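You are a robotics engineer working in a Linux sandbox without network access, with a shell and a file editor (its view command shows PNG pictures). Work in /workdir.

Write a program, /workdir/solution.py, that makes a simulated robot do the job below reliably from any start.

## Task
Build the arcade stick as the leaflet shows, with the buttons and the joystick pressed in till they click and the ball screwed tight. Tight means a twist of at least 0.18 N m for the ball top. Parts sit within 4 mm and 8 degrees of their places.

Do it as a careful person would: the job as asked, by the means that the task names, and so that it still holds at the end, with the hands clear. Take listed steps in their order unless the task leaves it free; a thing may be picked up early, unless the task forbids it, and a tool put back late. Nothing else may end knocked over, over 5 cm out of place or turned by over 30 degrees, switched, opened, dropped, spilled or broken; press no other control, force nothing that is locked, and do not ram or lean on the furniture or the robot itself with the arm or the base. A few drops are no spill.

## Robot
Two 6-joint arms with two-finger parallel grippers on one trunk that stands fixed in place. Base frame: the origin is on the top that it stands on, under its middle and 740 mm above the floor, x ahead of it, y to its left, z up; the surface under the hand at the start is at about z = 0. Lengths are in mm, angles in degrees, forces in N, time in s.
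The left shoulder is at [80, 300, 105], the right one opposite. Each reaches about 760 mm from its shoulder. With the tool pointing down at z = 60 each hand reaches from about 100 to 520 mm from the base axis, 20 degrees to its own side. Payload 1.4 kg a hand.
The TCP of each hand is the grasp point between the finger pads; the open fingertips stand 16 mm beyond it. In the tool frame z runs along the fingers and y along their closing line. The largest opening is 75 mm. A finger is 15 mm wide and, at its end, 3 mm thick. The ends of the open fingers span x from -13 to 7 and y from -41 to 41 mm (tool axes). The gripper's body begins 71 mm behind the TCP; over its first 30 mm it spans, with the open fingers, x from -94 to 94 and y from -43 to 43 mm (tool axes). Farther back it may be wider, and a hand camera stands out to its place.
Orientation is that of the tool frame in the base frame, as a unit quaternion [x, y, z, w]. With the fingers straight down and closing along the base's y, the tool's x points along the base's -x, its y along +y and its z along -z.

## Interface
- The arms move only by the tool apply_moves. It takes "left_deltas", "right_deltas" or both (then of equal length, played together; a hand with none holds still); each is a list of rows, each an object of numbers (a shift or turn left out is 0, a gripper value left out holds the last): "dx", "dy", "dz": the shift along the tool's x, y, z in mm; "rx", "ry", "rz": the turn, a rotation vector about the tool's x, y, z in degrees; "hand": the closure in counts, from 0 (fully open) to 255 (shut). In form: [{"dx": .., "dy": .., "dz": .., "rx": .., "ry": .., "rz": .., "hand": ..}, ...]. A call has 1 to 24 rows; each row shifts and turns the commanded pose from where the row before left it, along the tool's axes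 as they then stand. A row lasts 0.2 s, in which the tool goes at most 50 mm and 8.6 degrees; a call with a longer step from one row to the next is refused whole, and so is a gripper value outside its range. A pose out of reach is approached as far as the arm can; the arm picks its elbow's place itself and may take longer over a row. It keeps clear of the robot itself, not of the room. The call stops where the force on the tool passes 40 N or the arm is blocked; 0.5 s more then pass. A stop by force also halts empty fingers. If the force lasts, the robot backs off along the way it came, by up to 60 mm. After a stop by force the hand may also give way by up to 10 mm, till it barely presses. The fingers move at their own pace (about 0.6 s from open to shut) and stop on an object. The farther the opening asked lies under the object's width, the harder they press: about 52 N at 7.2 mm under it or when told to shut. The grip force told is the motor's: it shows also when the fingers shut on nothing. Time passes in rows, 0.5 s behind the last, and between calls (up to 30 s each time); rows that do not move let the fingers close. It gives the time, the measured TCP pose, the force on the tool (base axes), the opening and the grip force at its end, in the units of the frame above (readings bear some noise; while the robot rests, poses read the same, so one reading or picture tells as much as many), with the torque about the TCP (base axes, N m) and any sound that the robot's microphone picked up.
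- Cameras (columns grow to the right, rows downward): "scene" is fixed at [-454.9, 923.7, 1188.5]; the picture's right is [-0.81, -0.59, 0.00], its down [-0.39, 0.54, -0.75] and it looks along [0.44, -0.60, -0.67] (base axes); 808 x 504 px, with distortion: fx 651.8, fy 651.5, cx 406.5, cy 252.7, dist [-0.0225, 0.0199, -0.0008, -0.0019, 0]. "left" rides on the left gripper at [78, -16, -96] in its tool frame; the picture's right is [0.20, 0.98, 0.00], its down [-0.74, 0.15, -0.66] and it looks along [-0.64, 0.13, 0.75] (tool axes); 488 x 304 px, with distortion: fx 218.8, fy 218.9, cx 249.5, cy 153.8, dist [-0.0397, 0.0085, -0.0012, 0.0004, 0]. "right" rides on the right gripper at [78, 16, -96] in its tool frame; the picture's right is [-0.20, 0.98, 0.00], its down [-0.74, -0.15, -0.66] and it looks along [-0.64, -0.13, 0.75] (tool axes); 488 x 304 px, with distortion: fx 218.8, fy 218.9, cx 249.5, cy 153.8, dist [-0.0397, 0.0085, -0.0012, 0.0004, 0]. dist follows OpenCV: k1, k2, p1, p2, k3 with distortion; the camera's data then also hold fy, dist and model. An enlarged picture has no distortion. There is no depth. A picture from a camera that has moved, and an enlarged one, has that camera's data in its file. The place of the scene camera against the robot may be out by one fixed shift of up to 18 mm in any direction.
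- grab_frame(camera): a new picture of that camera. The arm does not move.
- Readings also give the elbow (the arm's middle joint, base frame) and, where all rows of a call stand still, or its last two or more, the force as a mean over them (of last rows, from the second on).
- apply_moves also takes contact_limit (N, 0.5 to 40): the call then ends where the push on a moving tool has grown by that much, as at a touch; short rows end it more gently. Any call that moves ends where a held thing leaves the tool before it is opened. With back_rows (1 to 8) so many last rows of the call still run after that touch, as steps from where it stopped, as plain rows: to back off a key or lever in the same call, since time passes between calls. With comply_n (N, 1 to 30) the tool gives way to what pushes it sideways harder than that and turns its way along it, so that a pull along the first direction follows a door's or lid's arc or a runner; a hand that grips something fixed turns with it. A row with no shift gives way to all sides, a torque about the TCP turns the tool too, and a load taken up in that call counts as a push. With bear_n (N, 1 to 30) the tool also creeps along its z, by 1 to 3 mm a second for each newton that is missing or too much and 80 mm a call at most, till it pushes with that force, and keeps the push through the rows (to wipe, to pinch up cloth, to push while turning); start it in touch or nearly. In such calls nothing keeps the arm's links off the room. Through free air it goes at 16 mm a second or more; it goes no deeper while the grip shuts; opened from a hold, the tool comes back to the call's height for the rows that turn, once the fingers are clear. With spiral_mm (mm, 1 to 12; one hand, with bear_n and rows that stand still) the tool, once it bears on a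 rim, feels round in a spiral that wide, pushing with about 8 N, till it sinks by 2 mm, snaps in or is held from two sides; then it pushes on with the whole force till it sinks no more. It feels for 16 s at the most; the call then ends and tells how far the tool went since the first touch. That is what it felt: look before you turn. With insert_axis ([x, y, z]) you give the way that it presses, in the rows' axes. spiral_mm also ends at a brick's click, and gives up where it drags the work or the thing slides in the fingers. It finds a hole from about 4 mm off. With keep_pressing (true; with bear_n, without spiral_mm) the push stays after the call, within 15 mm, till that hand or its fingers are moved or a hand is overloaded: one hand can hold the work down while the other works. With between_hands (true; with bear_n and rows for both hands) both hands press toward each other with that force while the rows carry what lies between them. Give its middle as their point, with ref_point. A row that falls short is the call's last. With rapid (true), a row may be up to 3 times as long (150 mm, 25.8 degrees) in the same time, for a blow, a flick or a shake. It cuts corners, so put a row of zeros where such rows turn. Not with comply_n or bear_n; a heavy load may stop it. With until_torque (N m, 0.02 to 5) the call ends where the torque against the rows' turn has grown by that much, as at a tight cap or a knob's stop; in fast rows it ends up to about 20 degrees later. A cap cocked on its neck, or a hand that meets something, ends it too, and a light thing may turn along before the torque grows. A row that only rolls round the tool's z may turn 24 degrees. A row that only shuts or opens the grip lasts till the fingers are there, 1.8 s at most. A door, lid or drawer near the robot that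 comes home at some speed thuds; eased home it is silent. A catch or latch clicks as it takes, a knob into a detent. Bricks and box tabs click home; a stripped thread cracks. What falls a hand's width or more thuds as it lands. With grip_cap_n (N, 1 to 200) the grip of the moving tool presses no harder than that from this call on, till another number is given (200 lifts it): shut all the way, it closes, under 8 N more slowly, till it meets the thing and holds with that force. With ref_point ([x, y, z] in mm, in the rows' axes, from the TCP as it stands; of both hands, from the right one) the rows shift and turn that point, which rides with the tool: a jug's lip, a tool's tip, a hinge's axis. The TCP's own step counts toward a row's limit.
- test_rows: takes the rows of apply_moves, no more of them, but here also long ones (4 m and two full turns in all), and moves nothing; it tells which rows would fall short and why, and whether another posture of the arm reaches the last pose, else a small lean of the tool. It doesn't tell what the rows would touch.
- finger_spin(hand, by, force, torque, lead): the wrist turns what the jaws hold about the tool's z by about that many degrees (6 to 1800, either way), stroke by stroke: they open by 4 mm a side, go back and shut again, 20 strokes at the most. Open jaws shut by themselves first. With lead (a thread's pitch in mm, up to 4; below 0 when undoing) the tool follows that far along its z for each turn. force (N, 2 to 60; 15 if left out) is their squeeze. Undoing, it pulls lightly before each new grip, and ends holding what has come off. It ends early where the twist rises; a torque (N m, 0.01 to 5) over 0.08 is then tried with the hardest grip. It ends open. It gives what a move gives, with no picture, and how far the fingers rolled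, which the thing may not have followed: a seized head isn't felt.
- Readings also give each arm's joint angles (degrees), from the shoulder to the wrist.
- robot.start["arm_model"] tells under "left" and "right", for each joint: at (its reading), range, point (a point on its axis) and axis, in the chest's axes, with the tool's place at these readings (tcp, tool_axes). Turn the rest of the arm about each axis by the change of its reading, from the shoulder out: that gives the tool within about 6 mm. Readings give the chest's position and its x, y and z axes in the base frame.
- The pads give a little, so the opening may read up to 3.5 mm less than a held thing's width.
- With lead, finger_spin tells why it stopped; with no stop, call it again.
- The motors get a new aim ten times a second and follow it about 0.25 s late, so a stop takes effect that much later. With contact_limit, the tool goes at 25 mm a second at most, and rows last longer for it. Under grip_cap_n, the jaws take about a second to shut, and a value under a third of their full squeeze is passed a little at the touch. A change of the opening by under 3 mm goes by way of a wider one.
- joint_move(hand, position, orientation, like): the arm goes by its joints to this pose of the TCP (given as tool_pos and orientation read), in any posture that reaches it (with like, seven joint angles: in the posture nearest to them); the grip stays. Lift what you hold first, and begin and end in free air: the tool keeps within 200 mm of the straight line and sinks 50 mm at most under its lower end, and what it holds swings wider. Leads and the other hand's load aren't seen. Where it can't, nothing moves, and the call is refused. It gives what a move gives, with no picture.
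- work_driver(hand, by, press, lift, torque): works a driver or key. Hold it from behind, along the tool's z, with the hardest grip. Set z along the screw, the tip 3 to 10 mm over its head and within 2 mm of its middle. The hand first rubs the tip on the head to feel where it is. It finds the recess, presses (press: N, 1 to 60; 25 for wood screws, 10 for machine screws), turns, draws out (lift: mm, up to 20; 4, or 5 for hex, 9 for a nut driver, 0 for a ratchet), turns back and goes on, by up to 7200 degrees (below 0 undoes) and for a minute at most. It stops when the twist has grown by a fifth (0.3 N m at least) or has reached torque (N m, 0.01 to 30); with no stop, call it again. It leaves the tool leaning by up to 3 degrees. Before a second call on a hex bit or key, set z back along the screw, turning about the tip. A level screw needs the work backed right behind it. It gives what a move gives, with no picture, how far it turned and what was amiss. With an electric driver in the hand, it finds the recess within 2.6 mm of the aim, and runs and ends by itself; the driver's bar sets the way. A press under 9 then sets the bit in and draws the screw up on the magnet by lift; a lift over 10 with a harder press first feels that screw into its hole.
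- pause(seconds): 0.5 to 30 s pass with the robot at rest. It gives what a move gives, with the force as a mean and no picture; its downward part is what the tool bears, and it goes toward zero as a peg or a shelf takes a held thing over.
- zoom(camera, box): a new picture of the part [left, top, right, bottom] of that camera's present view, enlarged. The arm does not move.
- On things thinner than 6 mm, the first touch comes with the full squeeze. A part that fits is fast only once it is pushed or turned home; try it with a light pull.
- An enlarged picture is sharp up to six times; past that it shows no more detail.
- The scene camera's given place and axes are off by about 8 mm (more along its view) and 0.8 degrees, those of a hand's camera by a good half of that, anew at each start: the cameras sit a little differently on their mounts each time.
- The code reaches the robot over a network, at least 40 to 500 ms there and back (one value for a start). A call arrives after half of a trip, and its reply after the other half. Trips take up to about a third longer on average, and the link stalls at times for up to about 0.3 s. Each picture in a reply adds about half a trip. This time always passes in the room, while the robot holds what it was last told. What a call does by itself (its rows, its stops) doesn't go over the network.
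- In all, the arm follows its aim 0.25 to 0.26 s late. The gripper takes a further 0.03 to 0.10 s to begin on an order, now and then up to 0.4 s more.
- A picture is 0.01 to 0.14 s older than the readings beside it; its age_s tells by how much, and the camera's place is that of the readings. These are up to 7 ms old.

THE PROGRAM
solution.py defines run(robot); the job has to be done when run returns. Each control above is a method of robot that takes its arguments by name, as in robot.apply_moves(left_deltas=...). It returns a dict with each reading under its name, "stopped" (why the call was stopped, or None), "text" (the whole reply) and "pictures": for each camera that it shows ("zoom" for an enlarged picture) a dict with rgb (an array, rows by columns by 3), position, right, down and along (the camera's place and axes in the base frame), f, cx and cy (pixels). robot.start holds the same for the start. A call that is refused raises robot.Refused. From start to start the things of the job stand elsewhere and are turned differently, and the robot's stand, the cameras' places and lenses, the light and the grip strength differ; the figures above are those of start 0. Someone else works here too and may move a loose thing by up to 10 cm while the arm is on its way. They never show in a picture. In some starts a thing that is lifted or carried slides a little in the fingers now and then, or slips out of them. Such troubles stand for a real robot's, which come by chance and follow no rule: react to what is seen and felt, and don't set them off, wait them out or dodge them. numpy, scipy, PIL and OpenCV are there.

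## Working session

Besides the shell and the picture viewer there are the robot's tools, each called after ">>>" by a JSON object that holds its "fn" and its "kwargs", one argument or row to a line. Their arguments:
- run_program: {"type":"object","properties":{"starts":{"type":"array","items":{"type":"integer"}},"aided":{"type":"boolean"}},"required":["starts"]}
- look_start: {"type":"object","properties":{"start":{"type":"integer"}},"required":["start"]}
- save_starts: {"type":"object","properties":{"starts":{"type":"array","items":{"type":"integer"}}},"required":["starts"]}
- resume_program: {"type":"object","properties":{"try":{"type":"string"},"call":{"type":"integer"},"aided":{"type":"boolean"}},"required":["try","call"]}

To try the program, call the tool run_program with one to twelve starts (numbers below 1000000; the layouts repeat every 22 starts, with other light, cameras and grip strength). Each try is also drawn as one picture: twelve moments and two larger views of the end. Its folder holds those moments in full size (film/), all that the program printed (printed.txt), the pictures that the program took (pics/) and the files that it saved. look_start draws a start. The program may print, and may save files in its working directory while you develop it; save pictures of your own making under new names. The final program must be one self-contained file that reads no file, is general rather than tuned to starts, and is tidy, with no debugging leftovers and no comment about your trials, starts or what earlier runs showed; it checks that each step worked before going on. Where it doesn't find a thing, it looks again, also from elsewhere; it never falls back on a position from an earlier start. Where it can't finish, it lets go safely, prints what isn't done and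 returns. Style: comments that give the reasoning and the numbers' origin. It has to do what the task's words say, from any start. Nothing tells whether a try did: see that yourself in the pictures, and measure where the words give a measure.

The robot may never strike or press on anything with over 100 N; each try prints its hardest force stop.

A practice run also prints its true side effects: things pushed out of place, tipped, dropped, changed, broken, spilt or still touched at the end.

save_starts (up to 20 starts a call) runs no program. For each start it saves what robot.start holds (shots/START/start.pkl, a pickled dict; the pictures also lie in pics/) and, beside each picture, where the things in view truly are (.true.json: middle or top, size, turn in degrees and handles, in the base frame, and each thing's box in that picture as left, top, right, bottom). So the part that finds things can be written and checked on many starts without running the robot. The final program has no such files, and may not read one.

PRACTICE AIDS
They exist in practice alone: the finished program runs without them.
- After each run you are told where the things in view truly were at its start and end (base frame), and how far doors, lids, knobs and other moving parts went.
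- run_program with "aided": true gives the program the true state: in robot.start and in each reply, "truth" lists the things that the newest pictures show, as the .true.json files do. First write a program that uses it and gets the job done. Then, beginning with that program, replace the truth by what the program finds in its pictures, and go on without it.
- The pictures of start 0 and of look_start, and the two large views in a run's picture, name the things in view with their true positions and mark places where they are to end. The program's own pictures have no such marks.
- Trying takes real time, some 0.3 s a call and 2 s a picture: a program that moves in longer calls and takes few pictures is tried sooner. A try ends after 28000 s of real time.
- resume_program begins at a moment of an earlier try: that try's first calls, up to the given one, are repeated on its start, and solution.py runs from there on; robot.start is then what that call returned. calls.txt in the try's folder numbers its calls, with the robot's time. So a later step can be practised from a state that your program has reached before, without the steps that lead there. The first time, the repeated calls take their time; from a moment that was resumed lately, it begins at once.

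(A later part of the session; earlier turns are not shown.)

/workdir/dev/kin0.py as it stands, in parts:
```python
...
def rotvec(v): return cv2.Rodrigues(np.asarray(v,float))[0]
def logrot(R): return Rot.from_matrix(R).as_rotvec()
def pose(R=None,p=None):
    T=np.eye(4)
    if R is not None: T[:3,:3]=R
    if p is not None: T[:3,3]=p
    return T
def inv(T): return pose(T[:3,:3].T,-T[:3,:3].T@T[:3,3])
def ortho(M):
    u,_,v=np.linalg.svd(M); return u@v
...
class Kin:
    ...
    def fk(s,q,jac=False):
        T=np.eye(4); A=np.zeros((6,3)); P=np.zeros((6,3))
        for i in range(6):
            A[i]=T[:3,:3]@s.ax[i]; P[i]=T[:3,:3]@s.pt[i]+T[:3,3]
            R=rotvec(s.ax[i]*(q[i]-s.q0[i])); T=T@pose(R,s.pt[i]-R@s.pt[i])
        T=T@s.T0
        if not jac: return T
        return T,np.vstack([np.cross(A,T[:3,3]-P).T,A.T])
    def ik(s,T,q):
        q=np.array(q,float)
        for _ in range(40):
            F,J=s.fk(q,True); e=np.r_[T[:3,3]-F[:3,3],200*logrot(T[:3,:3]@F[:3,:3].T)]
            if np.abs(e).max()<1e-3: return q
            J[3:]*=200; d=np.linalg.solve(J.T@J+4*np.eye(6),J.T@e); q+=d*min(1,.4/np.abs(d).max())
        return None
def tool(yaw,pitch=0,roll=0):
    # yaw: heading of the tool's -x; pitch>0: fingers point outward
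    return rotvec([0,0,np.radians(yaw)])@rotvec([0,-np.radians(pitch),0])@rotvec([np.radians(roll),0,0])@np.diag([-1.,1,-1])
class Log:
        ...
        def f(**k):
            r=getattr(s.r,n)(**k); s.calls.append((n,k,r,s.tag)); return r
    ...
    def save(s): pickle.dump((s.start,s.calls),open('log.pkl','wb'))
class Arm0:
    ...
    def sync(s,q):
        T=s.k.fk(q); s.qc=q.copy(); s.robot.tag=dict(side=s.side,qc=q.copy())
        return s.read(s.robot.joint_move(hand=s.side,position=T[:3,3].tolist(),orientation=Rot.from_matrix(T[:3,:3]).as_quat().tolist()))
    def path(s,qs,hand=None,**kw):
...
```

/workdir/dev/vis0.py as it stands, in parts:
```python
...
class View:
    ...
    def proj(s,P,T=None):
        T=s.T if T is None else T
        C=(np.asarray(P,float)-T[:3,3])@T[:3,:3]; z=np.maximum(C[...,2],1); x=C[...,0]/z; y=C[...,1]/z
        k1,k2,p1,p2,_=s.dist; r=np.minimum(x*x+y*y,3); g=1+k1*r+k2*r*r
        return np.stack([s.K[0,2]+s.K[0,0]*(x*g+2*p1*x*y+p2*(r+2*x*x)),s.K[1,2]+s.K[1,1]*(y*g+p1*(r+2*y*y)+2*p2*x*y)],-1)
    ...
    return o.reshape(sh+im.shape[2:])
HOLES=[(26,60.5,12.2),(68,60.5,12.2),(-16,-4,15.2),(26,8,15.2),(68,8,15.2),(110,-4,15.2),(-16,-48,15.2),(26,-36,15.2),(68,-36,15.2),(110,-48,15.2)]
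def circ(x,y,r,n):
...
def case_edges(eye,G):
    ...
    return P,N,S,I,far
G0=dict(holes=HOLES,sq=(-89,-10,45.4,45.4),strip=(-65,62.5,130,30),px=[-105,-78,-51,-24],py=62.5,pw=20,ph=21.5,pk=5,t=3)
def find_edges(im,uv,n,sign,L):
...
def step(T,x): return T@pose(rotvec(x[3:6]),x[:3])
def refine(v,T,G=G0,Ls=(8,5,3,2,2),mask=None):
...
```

```bash
cd /workdir; sed -i 's/(26,60.5,12.2),(68,60.5,12.2)/(26,60,12.1),(68,60,12.1)/; s/15\.2)/15.1)/g; s/strip=(-65,62.5,130,30)/strip=(-65,62,130,30)/; s/py=62.5/py=62/' dev/vis0.py
cat > tmp/a3.py <<'E'
import sys; sys.path.insert(0,'dev')
from vis0 import *
import json
from scipy.optimize import least_squares
np.set_printoptions(precision=2,suppress=True,linewidth=200)
out=pickle.load(open('tmp/pnp.pkl','rb'))
# joint fit of the geometry over all hand pictures; poses eliminated by Schur complement
names=['sqx','sqy','sqw','sqh','stx','sty','stw','sth','p0','p1','p2','p3','py','pw','ph','pk','t','rb','rs','ys','y1','y2','y3','y4']
def mk(g):
    H=[(26,g[19],g[18]),(68,g[19],g[18])]+[(x,y,g[17]) for x,y in((-16,g[20]),(26,8),(68,8),(110,g[20]),(-16,g[22]),(26,g[23]),(68,g[23]),(110,g[22]))]
    return dict(holes=H,sq=g[0:4],strip=g[4:8],px=g[8:12],py=g[12],pw=g[13],ph=g[14],pk=g[15],t=g[16])
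g=np.array([-89,-10,45.4,45.4,-65,62,130.2,30.2,-105,-78,-51,-24,62,20.2,21.5,5,3,15.1,12.1,60,-4,8,-48,-36])
import vis0
D=[d for s in out for d in out[s][2] if d['x']['n']>300]; print(len(D))
def polyfix(c,step):
    P=[];N=[]; c=np.array(c,float)
    for a,b in zip(c,np.roll(c,-1,0)):
        L=np.linalg.norm(b-a); n=22 if L>100 else 10 if L>40 else 5; t=(2+(L-4)*(np.arange(n)+.5)/n)/L
        P.append(a+np.outer(t,b-a)); N.append(np.tile([(b-a)[1]/L,-(b-a)[0]/L],(n,1)))
    P=np.vstack(P);N=np.vstack(N); return np.c_[P,0*P[:,0]],np.c_[N,0*P[:,0]]
vis0.poly=polyfix
for it in range(4):
    HA=np.eye(len(g))*1e-3;Hb=np.zeros(len(g)); rr=[]
    for d in D:
        v=d['v']; x=refine(v,d['x']['T'],mk(g),Ls=(2,2)); d['x']=x; T=x['T']; n=x['nrm']
        def pts(g):
            P,N,S,I,_=case_edges(T[:3,3],mk(g)); P[far,2]-=g[16]; return P
        far=case_edges(T[:3,3],mk(g))[4]; P=pts(g)
        idx=np.linalg.norm(P[None]-x['P'][:,None],axis=2).argmin(1)
        u0=v.proj(P[idx],T); r=((x['tgt']-u0)*n).sum(1)-x['b']*x['S']; eps=np.array([.05]*3+[2e-4]*3)
        J=np.column_stack([((v.proj(P[idx],step(T,np.eye(6)[k]*eps[k]))-u0)*n).sum(1)/eps[k] for k in range(6)]+[x['S']])
        Jg=np.column_stack([((v.proj(pts(g+.01*e)[idx],T)-u0)*n).sum(1)/.01 for e in np.eye(len(g))])
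        w=np.sqrt(x['inl']/(1+(r/.3)**2)); J*=w[:,None];Jg*=w[:,None]; Q=np.linalg.qr(J)[0]; Jg-=Q@(Q.T@Jg)
        HA+=Jg.T@Jg;Hb+=Jg.T@(w*r); rr.append((x['rms'],x['frac'],x['b']))
    g=g+np.linalg.solve(HA,Hb); print(np.mean(rr,0),dict(zip(names,g.round(2).tolist())))
pickle.dump(out,open('tmp/pnp2.pkl','wb'))
E
time python3 tmp/a3.py
```

```text
144
[ 0.34  0.81 -0.14] {'sqx': -89.02, 'sqy': -9.97, 'sqw': 45.31, 'sqh': 44.97, 'stx': -65.68, 'sty': 62.24, 'stw': 129.93, 'sth': 30.41, 'p0': -105.52, 'p1': -78.17, 'p2': -50.92, 'p3': -23.78, 'py': 62.15, 'pw': 19.76, 'ph': 21.0, 'pk': 5.19, 't': 2.71, 'rb': 15.03, 'rs': 11.91, 'ys': 60.12, 'y1': -4.0, 'y2': 8.0, 'y3': -48.02, 'y4': -36.04}
[ 0.3   0.83 -0.18] {'sqx': -89.02, 'sqy': -10.0, 'sqw': 45.23, 'sqh': 44.7, 'stx': -65.89, 'sty': 62.29, 'stw': 129.97, 'sth': 30.44, 'p0': -105.65, 'p1': -78.22, 'p2': -50.91, 'p3': -23.71, 'py': 62.16, 'pw': 19.67, 'ph': 20.85, 'pk': 5.21, 't': 2.69, 'rb': 14.99, 'rs': 11.82, 'ys': 60.13, 'y1': -4.0, 'y2': 8.0, 'y3': -48.03, 'y4': -36.05}
[ 0.3   0.83 -0.18] {'sqx': -89.02, 'sqy': -10.04, 'sqw': 45.18, 'sqh': 44.53, 'stx': -65.96, 'sty': 62.29, 'stw': 129.97, 'sth': 30.43, 'p0': -105.69, 'p1': -78.24, 'p2': -50.91, 'p3': -23.7, 'py': 62.14, 'pw': 19.67, 'ph': 20.8, 'pk': 5.22, 't': 2.81, 'rb': 14.97, 'rs': 11.77, 'ys': 60.13, 'y1': -4.0, 'y2': 8.0, 'y3': -48.03, 'y4': -36.05}
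[ 0.29  0.84 -0.17] {'sqx': -89.02, 'sqy': -10.08, 'sqw': 45.16, 'sqh': 44.45, 'stx': -65.99, 'sty': 62.26, 'stw': 129.95, 'sth': 30.41, 'p0': -105.72, 'p1': -78.26, 'p2': -50.92, 'p3': -23.71, 'py': 62.1, 'pw': 19.69, 'ph': 20.78, 'pk': 5.21, 't': 3.01, 'rb': 14.96, 'rs': 11.76, 'ys': 60.12, 'y1': -4.01, 'y2': 8.0, 'y3': -48.03, 'y4': -36.05}
real	0m25.315s
user	0m22.474s
sys	0m2.972s
```

```bash
cd /workdir; cat > tmp/a4.py <<'E'
import sys; sys.path.insert(0,'dev')
from vis0 import *
from scipy.optimize import least_squares
np.set_printoptions(precision=2,suppress=True,linewidth=220)
out=pickle.load(open('tmp/pnp2.pkl','rb'))
def grav(k,q):
    # torque about each joint of unit-ish masses along the arm
    T=np.eye(4);Ts=[];A=[];P=[]
    for i in range(6):
        A.append(T[:3,:3]@k.ax[i]);P.append(T[:3,:3]@k.pt[i]+T[:3,3]); R=rotvec(k.ax[i]*(q[i]-k.q0[i])); T=T@pose(R,k.pt[i]-R@k.pt[i])
    F=T@k.T0
    ms=[(2,1.3,(P[1]+P[2])/2),(3,1.0,(P[2]+P[3])/2),(4,.45,P[4]),(5,.4,P[5]),(6,.7,F[:3,:3]@[-38,0,-110]+F[:3,3])]
    return np.array([sum(A[j]@np.cross((c-P[j])/1000,[0,0,-9.81*m]) for n,m,c in ms if n>j) for j in range(6)])
for s in out:
  st,C,D=out[s]
  for side in('right','left'):
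    k=Kin(st,side); E=[d for d in D if d['side']==side and d['x']['n']>300]
    Xs=[]
    for d in E:
        d['qq']=k.ik(d['Tm'],np.radians(d['q'])); Xs.append(inv(d['Tm'])@d['Tc'])
    X0=pose(ortho(np.mean([x[:3,:3] for x in Xs],0)),np.mean([x[:3,3] for x in Xs],0))
    for d in E:
        d['qq']=k.ik(d['Tc']@inv(X0),d['qq']); d['g']=grav(k,d['qq']); d['lag']=d['tag']['qc']-d['qq']
    def res(p,raw=False):
        o=[]
        for d in E:
            sg=np.sign(d['tag']['qc']-d['tag']['qprev'])
            q=d['qq']+np.radians(p[:6]+p[15:21]*d['g']+p[21:27]*sg)
            T=inv(step(C,np.r_[p[12:14],0,0,0,np.radians(p[14])]))@step(k.fk(q)@X0,np.r_[p[6:9],np.radians(p[9:12])])
            Tm=d['x']['T']; e=inv(Tm)@T; tip=np.array([0,0,137.])
            if raw: o.append(np.r_[(T[:3,:3]@tip+T[:3,3])-(Tm[:3,:3]@tip+Tm[:3,3]),np.degrees(logrot(T[:3,:3]@Tm[:3,:3].T))])
            else: o.append(np.r_[(e[:3,:3]@tip+e[:3,3]-tip)/.5,np.degrees(logrot(e[:3,:3]))/.15])
        return np.array(o) if raw else np.r_[np.ravel(o),p/sig]
    print(s,side,len(E),X0[:3,3])
    for mode in range(3):
        sig=np.r_[[3]*6,[6]*3,[.6]*3,.4,.4,.4,[1 if mode>0 else 1e-4]*6,[.5 if mode>1 else 1e-4]*6]
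        r=least_squares(res,np.zeros(27),x_scale=sig); p=r.x
        print('  rms',res(p,True).std(0),'dq',p[:6],'X',p[6:12],'\n       case',p[12:15],'sag',p[15:21],'bl',p[21:])
print(np.array([d['g'] for d in E]).mean(0),np.array([d['g'] for d in E]).std(0))
E
time python3 tmp/a4.py
```

```text
1 right 27 [ 78.43  16.05 -95.91]
  rms [0.83 0.7  0.64 0.13 0.15 0.17] dq [-0.49  0.1   0.57  1.02 -0.07 -1.17] X [ 5.32  2.79  5.68 -0.44  0.2  -0.03] 
       case [ 1.35 -1.45 -0.44] sag [-0. -0. -0.  0.  0.  0.] bl [-0. -0.  0. -0. -0. -0.]
  rms [0.81 0.68 0.63 0.13 0.15 0.17] dq [-0.49  0.08  1.13  0.97 -0.07 -1.17] X [ 5.29  2.45  5.96 -0.38  0.19 -0.03] 
       case [ 1.37 -1.48 -0.44] sag [-0.   -0.   -0.12  0.24  1.4   0.74] bl [-0. -0.  0. -0. -0. -0.]
  rms [0.53 0.43 0.61 0.11 0.14 0.11] dq [-0.51  0.14  1.18  0.93 -0.04 -1.12] X [ 5.52  2.69  6.02 -0.37  0.2  -0.03] 
       case [ 0.92 -1.03 -0.49] sag [ 0.    0.   -0.14  0.26  1.16  0.24] bl [-0.19 -0.05 -0.01 -0.01 -0.11 -0.05]
1 left 23 [ 77.56 -16.23 -97.41]
  rms [0.57 0.7  1.27 0.11 0.19 0.18] dq [ 1.26 -0.08  0.88 -0.84  2.86  2.63] X [-1.    1.49  2.52  0.03  0.59  0.4 ] 
       case [ 1.04  0.93 -0.65] sag [-0.  0. -0.  0.  0.  0.] bl [-0.  0. -0.  0. -0. -0.]
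  rms [0.62 0.58 0.87 0.15 0.15 0.18] dq [ 1.31 -1.66 -0.24 -0.28  2.84  2.64] X [-1.12 -1.41  6.27  0.03  0.62  0.42] 
       case [ 0.05  0.16 -0.69] sag [-0.    0.17  0.11  0.74  0.53  0.05] bl [-0. -0.  0.  0. -0. -0.]
  rms [0.5  0.32 0.88 0.13 0.14 0.11] dq [ 1.38 -1.67 -0.85 -0.28  2.88  2.75] X [-1.01 -1.28  6.36  0.07  0.62  0.41] 
       case [ 0.43  0.45 -0.61] sag [ 0.    0.18  0.21  0.72 -0.13 -0.25] bl [-0.13 -0.05 -0.02 -0.   -0.09 -0.08]
10 right 26 [ 78.56  15.76 -96.32]
  rms [0.59 0.72 1.01 0.17 0.15 0.4 ] dq [ 1.62 -0.69  1.25 -2.91  1.05 -0.33] X [-0.74  2.87 -7.68  0.08  0.02  0.01] 
       case [-2.33  2.73  1.39] sag [ 0.  0. -0. -0.  0.  0.] bl [-0.  0. -0. -0. -0. -0.]
  rms [0.68 0.75 0.62 0.16 0.15 0.39] dq [ 1.65 -2.07  2.17 -2.66  1.06 -0.28] X [-0.56  1.09 -5.33  0.19 -0.01 -0.01] 
       case [-1.33  1.69  1.36] sag [-0.    0.13 -0.19  0.59  1.79  1.7 ] bl [-0. -0. -0. -0. -0. -0.]
  rms [0.61 0.68 0.6  0.1  0.13 0.2 ] dq [ 1.68 -2.05  2.18 -2.58  1.09 -0.17] X [-0.65  1.09 -5.28  0.16 -0.03 -0.02] 
       case [-1.38  1.71  1.25] sag [-0.    0.14 -0.2   0.45  1.23  0.24] bl [-0.08 -0.04 -0.06 -0.1  -0.05 -0.38]
10 left 21 [ 78.35 -16.77 -97.5 ]
  rms [0.94 1.01 1.69 0.22 0.19 0.36] dq [ 1.38 -0.88  2.27 -4.62 -0.8  -1.51] X [ 1.53  3.2  -4.43 -0.24  0.17  0.19] 
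       case [ 3.88  3.4  -1.84] sag [-0.  0. -0.  0.  0.  0.] bl [ 0.  0. -0. -0. -0. -0.]
  rms [1.21 1.01 1.12 0.21 0.2  0.36] dq [ 1.4  -2.91  2.32 -3.99 -0.76 -1.57] X [ 1.66 -0.38 -0.03 -0.25  0.13  0.15] 
       case [ 2.19  2.07 -1.93] sag [ 0.    0.18 -0.07  0.91  1.07  1.07] bl [ 0. -0.  0. -0. -0. -0.]
  rms [1.18 0.96 1.13 0.18 0.17 0.19] dq [ 1.41 -2.98  2.81 -3.66 -0.76 -1.54] X [ 1.67 -1.19  0.82 -0.3   0.13  0.15] 
       case [ 2.08  1.98 -1.92] sag [ 0.    0.19 -0.2   0.87  0.64 -0.09] bl [ 0.04 -0.02  0.02 -0.11 -0.02 -0.37]
15 right 23 [ 78.36  15.9  -96.03]
  rms [0.59 0.76 1.13 0.18 0.19 0.36] dq [ 2.11 -1.    1.72 -3.48  1.96 -2.06] X [-0.53  4.03  5.24  0.34 -0.01 -0.09] 
       case [-2.25  2.66  1.44] sag [-0.  0. -0. -0.  0.  0.] bl [-0.  0. -0. -0. -0. -0.]
  rms [0.73 0.78 0.6  0.19 0.18 0.35] dq [ 2.14 -2.61  2.18 -3.07  1.97 -2.01] X [-0.35  1.66  8.33  0.44 -0.04 -0.11] 
       case [-1.09  1.45  1.41] sag [-0.    0.15 -0.12  0.62  1.41  1.61] bl [-0.  0. -0. -0. -0. -0.]
  rms [0.58 0.69 0.51 0.15 0.16 0.18] dq [ 2.16 -2.6   2.08 -2.95  1.99 -1.94] X [-0.51  1.56  8.65  0.39 -0.07 -0.13] 
       case [-1.07  1.41  1.35] sag [ 0.    0.15 -0.11  0.49  0.18  0.36] bl [-0.09 -0.04 -0.09 -0.12 -0.1  -0.33]
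15 left 21 [ 77.77 -16.53 -97.15]
  rms [0.62 0.7  1.25 0.17 0.19 0.31] dq [ 0.17 -0.31  1.53 -1.38 -0.61 -0.67] X [ 1.02  2.51  2.89 -0.21 -0.28 -0.25] 
       case [ 1.44  1.22 -0.46] sag [ 0.  0. -0.  0.  0.  0.] bl [-0.  0. -0. -0. -0. -0.]
  rms [0.67 0.6  1.05 0.15 0.18 0.31] dq [ 0.18 -1.42  1.51 -1.   -0.58 -0.71] X [ 1.09 -0.1   5.99 -0.2  -0.31 -0.27] 
       case [ 0.51  0.49 -0.52] sag [-0.    0.1  -0.07  0.83  1.39  0.73] bl [-0. -0.  0. -0. -0. -0.]
  rms [0.62 0.49 1.05 0.12 0.15 0.18] dq [ 0.16 -1.41  1.66 -0.87 -0.61 -0.72] X [ 1.11 -0.52  6.26 -0.18 -0.31 -0.27] 
       case [ 0.71  0.66 -0.54] sag [ 0.    0.11 -0.14  0.83  0.68 -0.1 ] bl [-0.05 -0.04  0.01 -0.04 -0.08 -0.29]
[ 0.    6.79  5.53  0.53 -0.01  0.  ] [0.   1.5  0.19 0.16 0.03 0.01]
real	0m16.523s
user	0m16.281s
sys	0m0.427s
```

```bash
cd /workdir; sed -i "s/^G0=.*/G0=dict(holes=HOLES,sq=(-89,-10,45.1,45.1),strip=(-66,62.1,130,30.2),px=[-105.6,-78.2,-50.9,-23.6],py=62.1,pw=19.8,ph=21,pk=5.2,t=3)/" dev/vis0.py
cat > dev/e2.py <<'E'
def run(robot):
    robot=Log(robot)
    try:
        p=robot.start['pictures']['scene']
        def proj(X):
            d=np.array(X,float)-p['position']; z=d@p['along']
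            return np.array([p['cx']+p['f']*(d@p['right'])/z,p['cy']+p['f']*(d@p['down'])/z]),z
        a=Arm0(robot,'left'); home=a.k.q0.copy(); a.sync(home)
        P=np.array([200,520,130.]); head=np.degrees(np.arctan2(P[1]-p['position'][1],P[0]-p['position'][0]))
        print(head)
        q=a.k.ik(pose(tool(57),P),home+[-1,0,0,0,0,0]); a.path([q])
        for yaw,hand in ((head+90,0),(head+45,0),(head,0),(head,130),(head+135,0),(head+180,0)):
            q=a.k.ik(pose(tool(yaw),P),q); print(np.degrees(q).round())
            a.path([q,q,q],hand=hand)
            for dz,hh in ((50,80),(130,190)):
                u,z=proj(P+[0,0,dz]); h=hh*p['f']/z; w=h*1.6
                robot.zoom(camera='scene',box=[int(max(0,u[0]-w)),int(max(0,u[1]-h)),int(min(808,u[0]+w)),int(min(504,u[1]+h))])
        a.path([home])
        for side in('left','right'):
            a=Arm0(robot,side); a.sync(a.k.q0)
            q=a.k.ik(pose(tool(0),[230,300 if side=='left' else -300,120]),a.qc); a.path([q])
            for hand in (0,60,120,180,240,255):
                a.path([q,q,q,q],hand=hand); robot.grab_frame(camera=side); robot.zoom(camera=side,box=[160,80,340,192])
    finally: robot.save()
E
cat dev/kin0.py dev/e2.py > solution.py
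```

```text
(no output)
```

>>> {"fn": "run_program", "kwargs": {
  "starts": [7],
  "aided": true
}}

```text
start 7: the program ran to its end; ended at 55 s after 61 calls; force stops 0; side effects: none; picture: runs/008_start7/film.png
truly, at the start (base frame, mm): arcade stick case middle [328.0, -21.0, 26.0], turned -90.0 degrees; dust washer middle [315.0, 174.0, 15.0], turned -84.0 degrees; shaft sleeve middle [497.0, 129.0, 16.0], turned -50.0 degrees; joystick unit middle [81.0, 96.0, 37.0], turned 33.0 degrees; ball top middle [113.0, 2.0, 16.0], turned 121.0 degrees; red arcade button middle [356.0, -218.0, 15.0], turned -154.0 degrees; yellow arcade button middle [168.0, -208.0, 15.0], turned 46.0 degrees; green arcade button middle [496.0, -163.0, 15.0], turned 5.0 degrees; blue arcade button middle [430.0, -278.0, 15.0], turned -37.0 degrees; green arcade button middle [339.0, -318.0, 15.0], turned -12.0 degrees; blue arcade button middle [164.0, -87.0, 15.0], turned -26.0 degrees; red arcade button middle [396.0, -338.0, 15.0], turned -14.0 degrees; yellow arcade button middle [470.0, 40.0, 15.0], turned -70.0 degrees; small orange button middle [367.0, 221.0, 15.0], turned 178.0 degrees; boot stick middle [367.0, 319.0, 29.0], turned -90.0 degrees; memory module middle [367.0, 355.0, 28.0], turned -90.0 degrees
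truly, at the end (base frame, mm): arcade stick case middle [328.0, -21.0, 26.0], turned -90.0 degrees; dust washer middle [315.0, 174.0, 15.0], turned -84.0 degrees; shaft sleeve middle [497.0, 129.0, 16.0], turned -50.0 degrees; joystick unit middle [81.0, 96.0, 37.0], turned 33.0 degrees; ball top middle [113.0, 2.0, 16.0], turned 121.0 degrees; red arcade button middle [356.0, -218.0, 15.0], turned -154.0 degrees; yellow arcade button middle [168.0, -208.0, 15.0], turned 46.0 degrees; green arcade button middle [496.0, -163.0, 15.0], turned 5.0 degrees; blue arcade button middle [430.0, -278.0, 15.0], turned -37.0 degrees; green arcade button middle [339.0, -318.0, 15.0], turned -12.0 degrees; blue arcade button middle [164.0, -87.0, 15.0], turned -26.0 degrees; red arcade button middle [396.0, -338.0, 15.0], turned -14.0 degrees; yellow arcade button middle [470.0, 40.0, 15.0], turned -70.0 degrees; small orange button middle [367.0, 221.0, 15.0], turned 178.0 degrees; sound card middle [237.0, 366.0, 38.0], turned -90.0 degrees; network card middle [277.0, 366.0, 38.0], turned -90.0 degrees
-16.766750917244728
[-60.   7.  96.  77.  90.  13.]
[-53.   6.  97.  77.  90. -25.]
[-49.   1. 103.  77.  90. -65.]
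[-49.   1. 103.  77.  90. -65.]
[-65.   3. 101.  77.  90.  53.]
[-67.  -4. 108.  77.  90.  96.]
```

```bash
cd /workdir; python3 -c "
import pickle,numpy as np,cv2
st,calls=pickle.load(open('runs/008_start7/log.pkl','rb'))
Z=[r['pictures']['zoom']['rgb'] for n,k,r,t in calls if n=='zoom' and k['camera']=='scene']
g=lambda a:cv2.resize((255*(a/255.)**.6).astype(np.uint8),(640,400),interpolation=cv2.INTER_AREA)
cv2.imwrite('tmp/a.png',np.vstack([np.hstack([g(Z[i]) for i in r]) for r in((0,4,6),(1,5,11))])[...,::-1])
Z=[r['pictures']['zoom']['rgb'][:304] for n,k,r,t in calls if n=='zoom' and k['camera']!='scene']
cv2.imwrite('tmp/b.png',np.vstack([np.hstack([g(Z[i]) for i in r]) for r in((0,3,5),(6,9,11))])[...,::-1])
"
```

```text
(no output)
```

View /workdir/tmp/a.png

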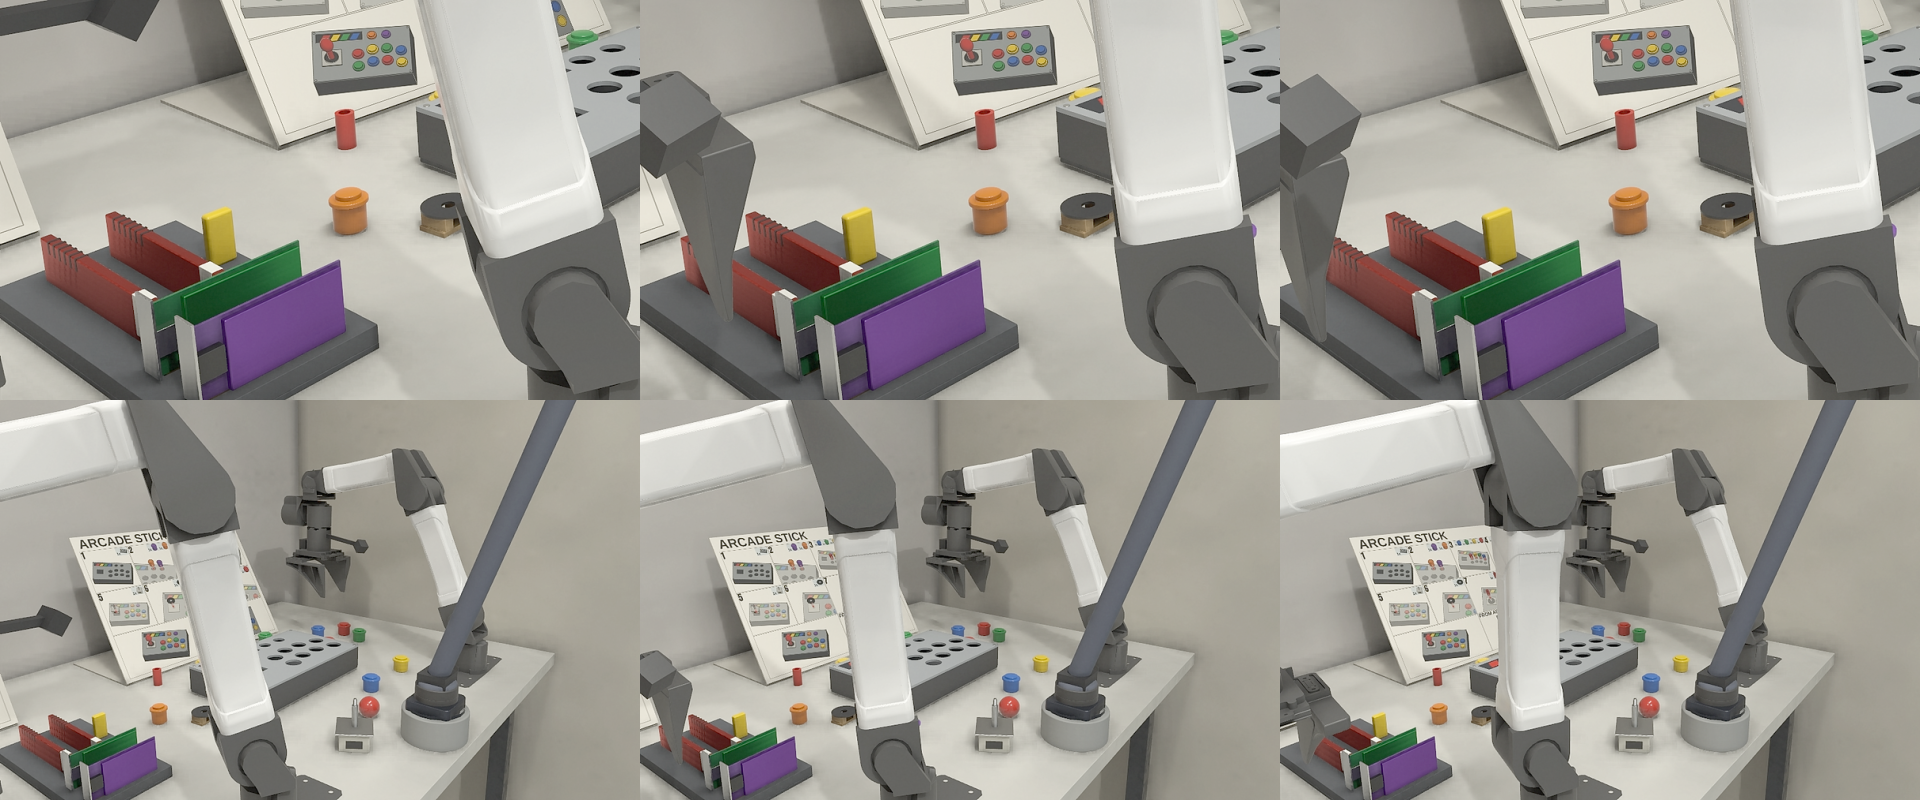

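View /workdir/tmp/b.png

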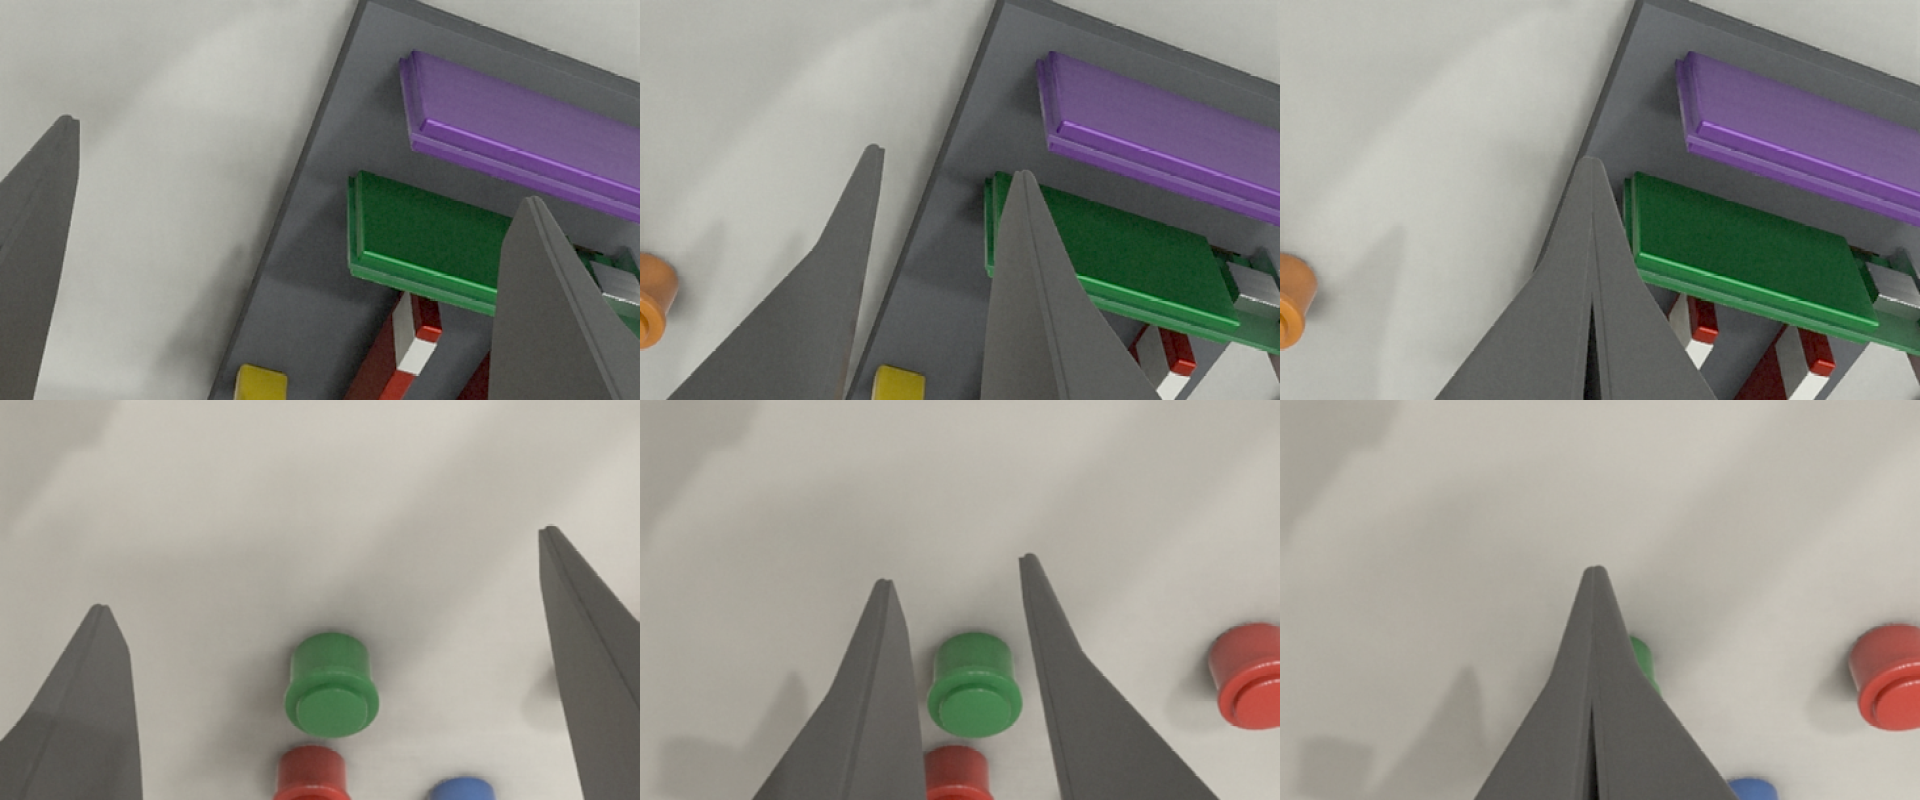

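```bash
cd /workdir; cat > dev/e2.py <<'E'
def run(robot):
    robot=Log(robot)
    try:
        p=robot.start['pictures']['scene']
        def proj(X):
            d=np.array(X,float)-p['position']; z=d@p['along']
            return np.array([p['cx']+p['f']*(d@p['right'])/z,p['cy']+p['f']*(d@p['down'])/z]),z
        a=Arm0(robot,'right'); home=a.k.q0.copy(); a.sync(home)
        P=np.array([190,0,120.]); head=np.degrees(np.arctan2(P[1]-p['position'][1],P[0]-p['position'][0]))
        print(head)
        q=a.k.ik(pose(tool(66),P),home+[1,0,0,0,0,0]); a.path([q])
        for yaw,hand in ((head+90,0),(head+90,255),(head+135,0),(head+180,0),(head+180,140)):
            q=a.k.ik(pose(tool(yaw),P),q); print(np.degrees(q).round())
            a.path([q,q,q,q],hand=hand)
            for dz,hh in ((35,62),(130,170)):
                u,z=proj(P+[0,0,dz]); h=hh*p['f']/z; w=h*1.6
                robot.zoom(camera='scene',box=[int(max(0,u[0]-w)),int(max(0,u[1]-h)),int(min(808,u[0]+w)),int(min(504,u[1]+h))])
    finally: robot.save()
E
cat dev/kin0.py dev/e2.py > solution.py
```

```text
(no output)
```

>>> {"fn": "run_program", "kwargs": {
  "starts": [7]
}}

```text
start 7: the program ran to its end; ended at 17 s after 17 calls; force stops 0; side effects: none; picture: runs/009_start7/film.png
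truly, at the start (base frame, mm): arcade stick case middle [328.0, -21.0, 26.0], turned -90.0 degrees; dust washer middle [315.0, 174.0, 15.0], turned -84.0 degrees; shaft sleeve middle [497.0, 129.0, 16.0], turned -50.0 degrees; joystick unit middle [81.0, 96.0, 37.0], turned 33.0 degrees; ball top middle [113.0, 2.0, 16.0], turned 121.0 degrees; red arcade button middle [356.0, -218.0, 15.0], turned -154.0 degrees; yellow arcade button middle [168.0, -208.0, 15.0], turned 46.0 degrees; green arcade button middle [496.0, -163.0, 15.0], turned 5.0 degrees; blue arcade button middle [430.0, -278.0, 15.0], turned -37.0 degrees; green arcade button middle [339.0, -318.0, 15.0], turned -12.0 degrees; blue arcade button middle [164.0, -87.0, 15.0], turned -26.0 degrees; red arcade button middle [396.0, -338.0, 15.0], turned -14.0 degrees; yellow arcade button middle [470.0, 40.0, 15.0], turned -70.0 degrees; small orange button middle [367.0, 221.0, 15.0], turned 178.0 degrees; boot stick middle [367.0, 319.0, 29.0], turned -90.0 degrees; memory module middle [367.0, 355.0, 28.0], turned -90.0 degrees
truly, at the end (base frame, mm): arcade stick case middle [328.0, -21.0, 26.0], turned -90.0 degrees; dust washer middle [315.0, 174.0, 15.0], turned -84.0 degrees; shaft sleeve middle [497.0, 129.0, 16.0], turned -50.0 degrees; joystick unit middle [81.0, 96.0, 37.0], turned 33.0 degrees; ball top middle [113.0, 2.0, 16.0], turned 121.0 degrees; red arcade button middle [356.0, -218.0, 15.0], turned -154.0 degrees; yellow arcade button middle [168.0, -208.0, 15.0], turned 46.0 degrees; green arcade button middle [496.0, -163.0, 15.0], turned 5.0 degrees; blue arcade button middle [430.0, -278.0, 15.0], turned -37.0 degrees; green arcade button middle [339.0, -318.0, 15.0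], turned -12.0 degrees; blue arcade button middle [164.0, -87.0, 15.0], turned -26.0 degrees; red arcade button middle [396.0, -338.0, 15.0], turned -14.0 degrees; yellow arcade button middle [470.0, 40.0, 15.0], turned -70.0 degrees; small orange button middle [367.0, 221.0, 15.0], turned 178.0 degrees; boot stick middle [367.0, 319.0, 29.0], turned -90.0 degrees; memory module middle [367.0, 355.0, 28.0], turned -90.0 degrees
-54.61574604580831
[63. 21. 81. 78. 90. 28.]
[63. 21. 81. 78. 90. 28.]
[ 68.  22.  80.  79.  90. -12.]
[ 73.  18.  85.  77.  90. -53.]
[ 73.  18.  85.  77.  90. -53.]
```

```bash
cd /workdir; cat > tmp/a5.py <<'E'
import sys; sys.path.insert(0,'dev')
from vis0 import *
st,calls=pickle.load(open('runs/009_start7/log.pkl','rb'))
ims=[]
for n,k,r,t in calls:
    if n!='zoom': last=r; continue
    v=View(r['pictures']['zoom']); im=(255*(v.rgb/255.)**.55).astype(np.uint8).copy()
    T=pose(Rot.from_quat(last['right_orientation']).as_matrix(),last['right_tool_pos'])
    z=(T[:3,3]-v.T[:3,3])@v.T[:3,2]; print(len(ims),'mm/px',z/v.f,last['right_opening'])
    ims.append(im)
cv2.imwrite('tmp/a.png',np.vstack([np.hstack([ims[i][:504] for i in r]) for r in((2,3),(6,7))])[...,::-1])
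E
python3 tmp/a5.py
```

```text
0 mm/px 0.2482706459348288 75.0
1 mm/px 0.7006178040853183 75.0
2 mm/px 0.24825397394024182 0.0
3 mm/px 0.7005707558481282 0.0
4 mm/px 0.24963497172015764 75.0
5 mm/px 0.7044679206876047 75.0
6 mm/px 0.24889927057520408 75.0
7 mm/px 0.702391777860894 75.0
8 mm/px 0.24892907805508221 34.3
9 mm/px 0.7024758943339426 34.3
```

View /workdir/tmp/a.png

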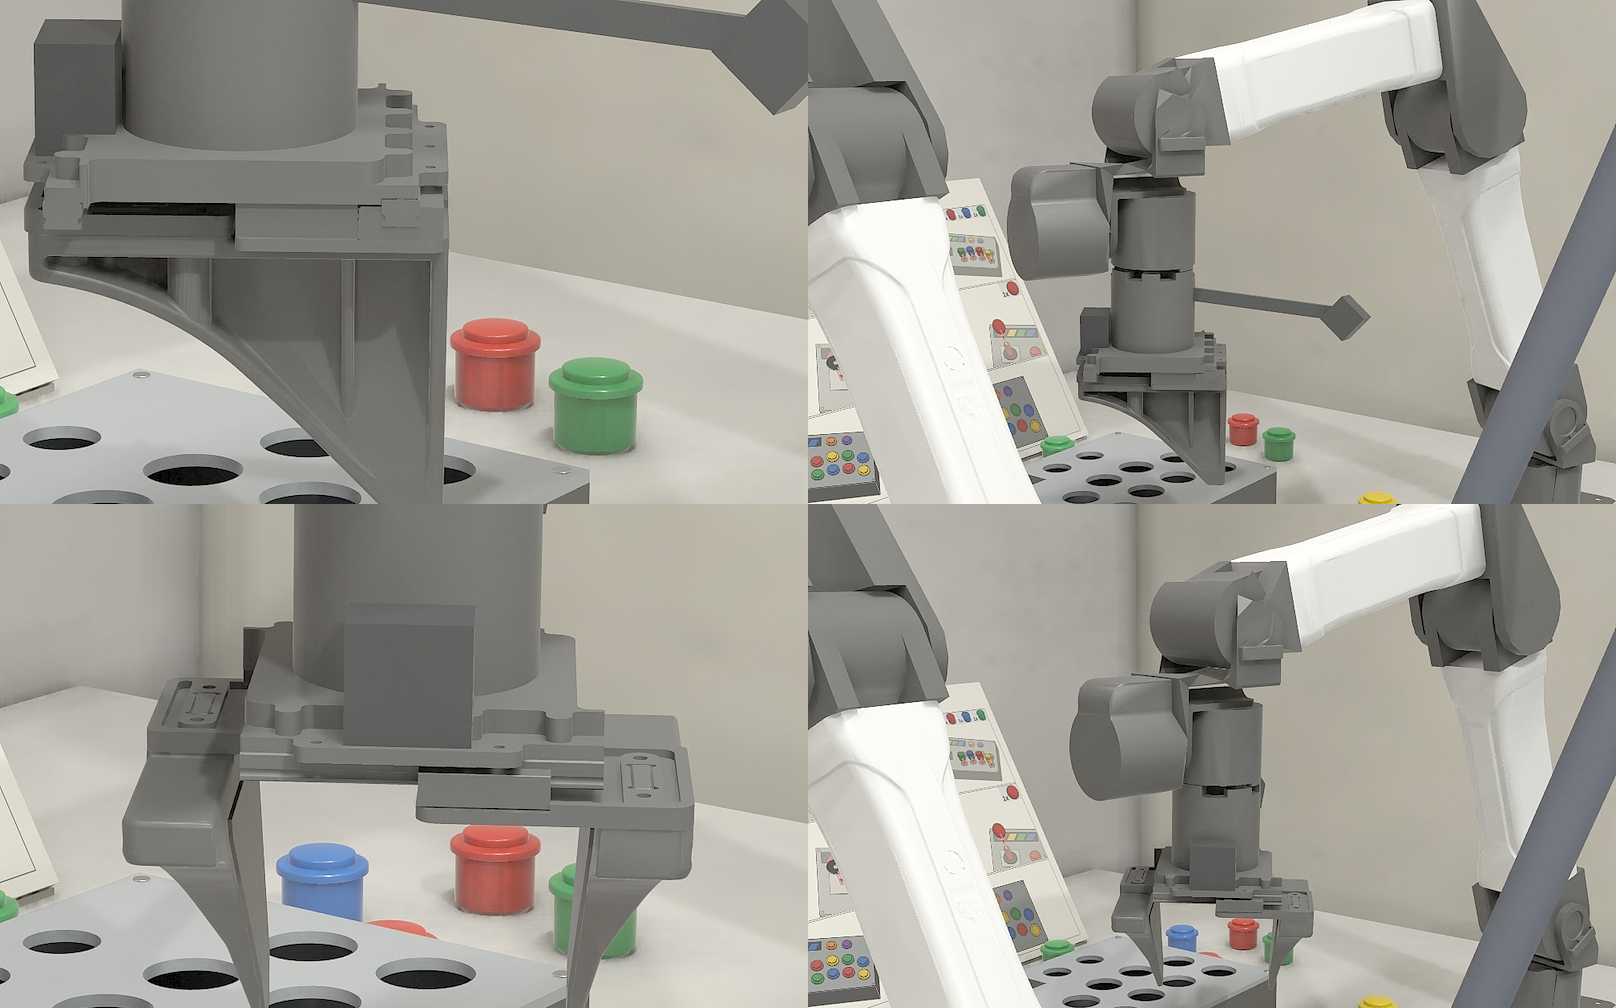

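```bash
cd /workdir; cat > tmp/a6.py <<'E'
import sys; sys.path.insert(0,'dev')
from vis0 import *
np.set_printoptions(precision=1,suppress=True,linewidth=220)
st,calls=pickle.load(open('runs/008_start7/log.pkl','rb'))
ims=[]
for n,k,r,t in calls:
    if n not in('zoom','grab_frame'): last=r; continue
    if n=='zoom' and k['camera']=='right':
        v=View(r['pictures']['zoom']); T=pose(Rot.from_quat(last['right_orientation']).as_matrix(),last['right_tool_pos']); X=inv(T)@v.T
        print(last['right_opening'],X[:3,3],v.K.ravel()[[0,2,5]],X[:3,:3].round(3).tolist())
        ims.append((v,X,last['right_opening']))
    if n=='grab_frame' and k['camera']=='right' and last['right_opening']>70: full=r['pictures']['right']['rgb']
v=ims[0][0]
g=lambda a,k:cv2.resize((255*(a/255.)**.55).astype(np.uint8),None,fx=k,fy=k,interpolation=cv2.INTER_CUBIC)
a=np.hstack([g(v.rgb[120:300,0:130],5),g(v.rgb[70:250,370:488],5)])
b=g(full[90:],3)
W=np.zeros((a.shape[0]+b.shape[0],b.shape[1],3),np.uint8); W[:a.shape[0],:a.shape[1]]=a; W[a.shape[0]:]=b
cv2.imwrite('tmp/a.png',W[...,::-1])
pickle.dump(ims,open('tmp/f.pkl','wb'))
E
python3 tmp/a6.py
```

```text
75.0 [ 77.8  16.2 -96. ] [587.2 242.8 202.2] [[-0.202, -0.739, -0.643], [0.979, -0.153, -0.132], [-0.001, -0.656, 0.754]]
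57.0 [ 77.7  16.1 -96.1] [587.2 242.8 202.2] [[-0.203, -0.739, -0.642], [0.979, -0.153, -0.132], [-0.001, -0.656, 0.755]]
40.0 [ 77.9  16.4 -96. ] [587.2 242.8 202.2] [[-0.203, -0.738, -0.643], [0.979, -0.152, -0.134], [0.001, -0.657, 0.754]]
22.1 [ 77.8  16.4 -96. ] [587.2 242.8 202.2] [[-0.202, -0.739, -0.643], [0.979, -0.152, -0.134], [0.001, -0.657, 0.754]]
3.9 [ 77.8  16.4 -96. ] [587.2 242.8 202.2] [[-0.203, -0.739, -0.643], [0.979, -0.152, -0.134], [0.001, -0.657, 0.754]]
0.0 [ 77.8  16.4 -96. ] [587.2 242.8 202.2] [[-0.203, -0.739, -0.643], [0.979, -0.152, -0.134], [0.001, -0.656, 0.755]]
```

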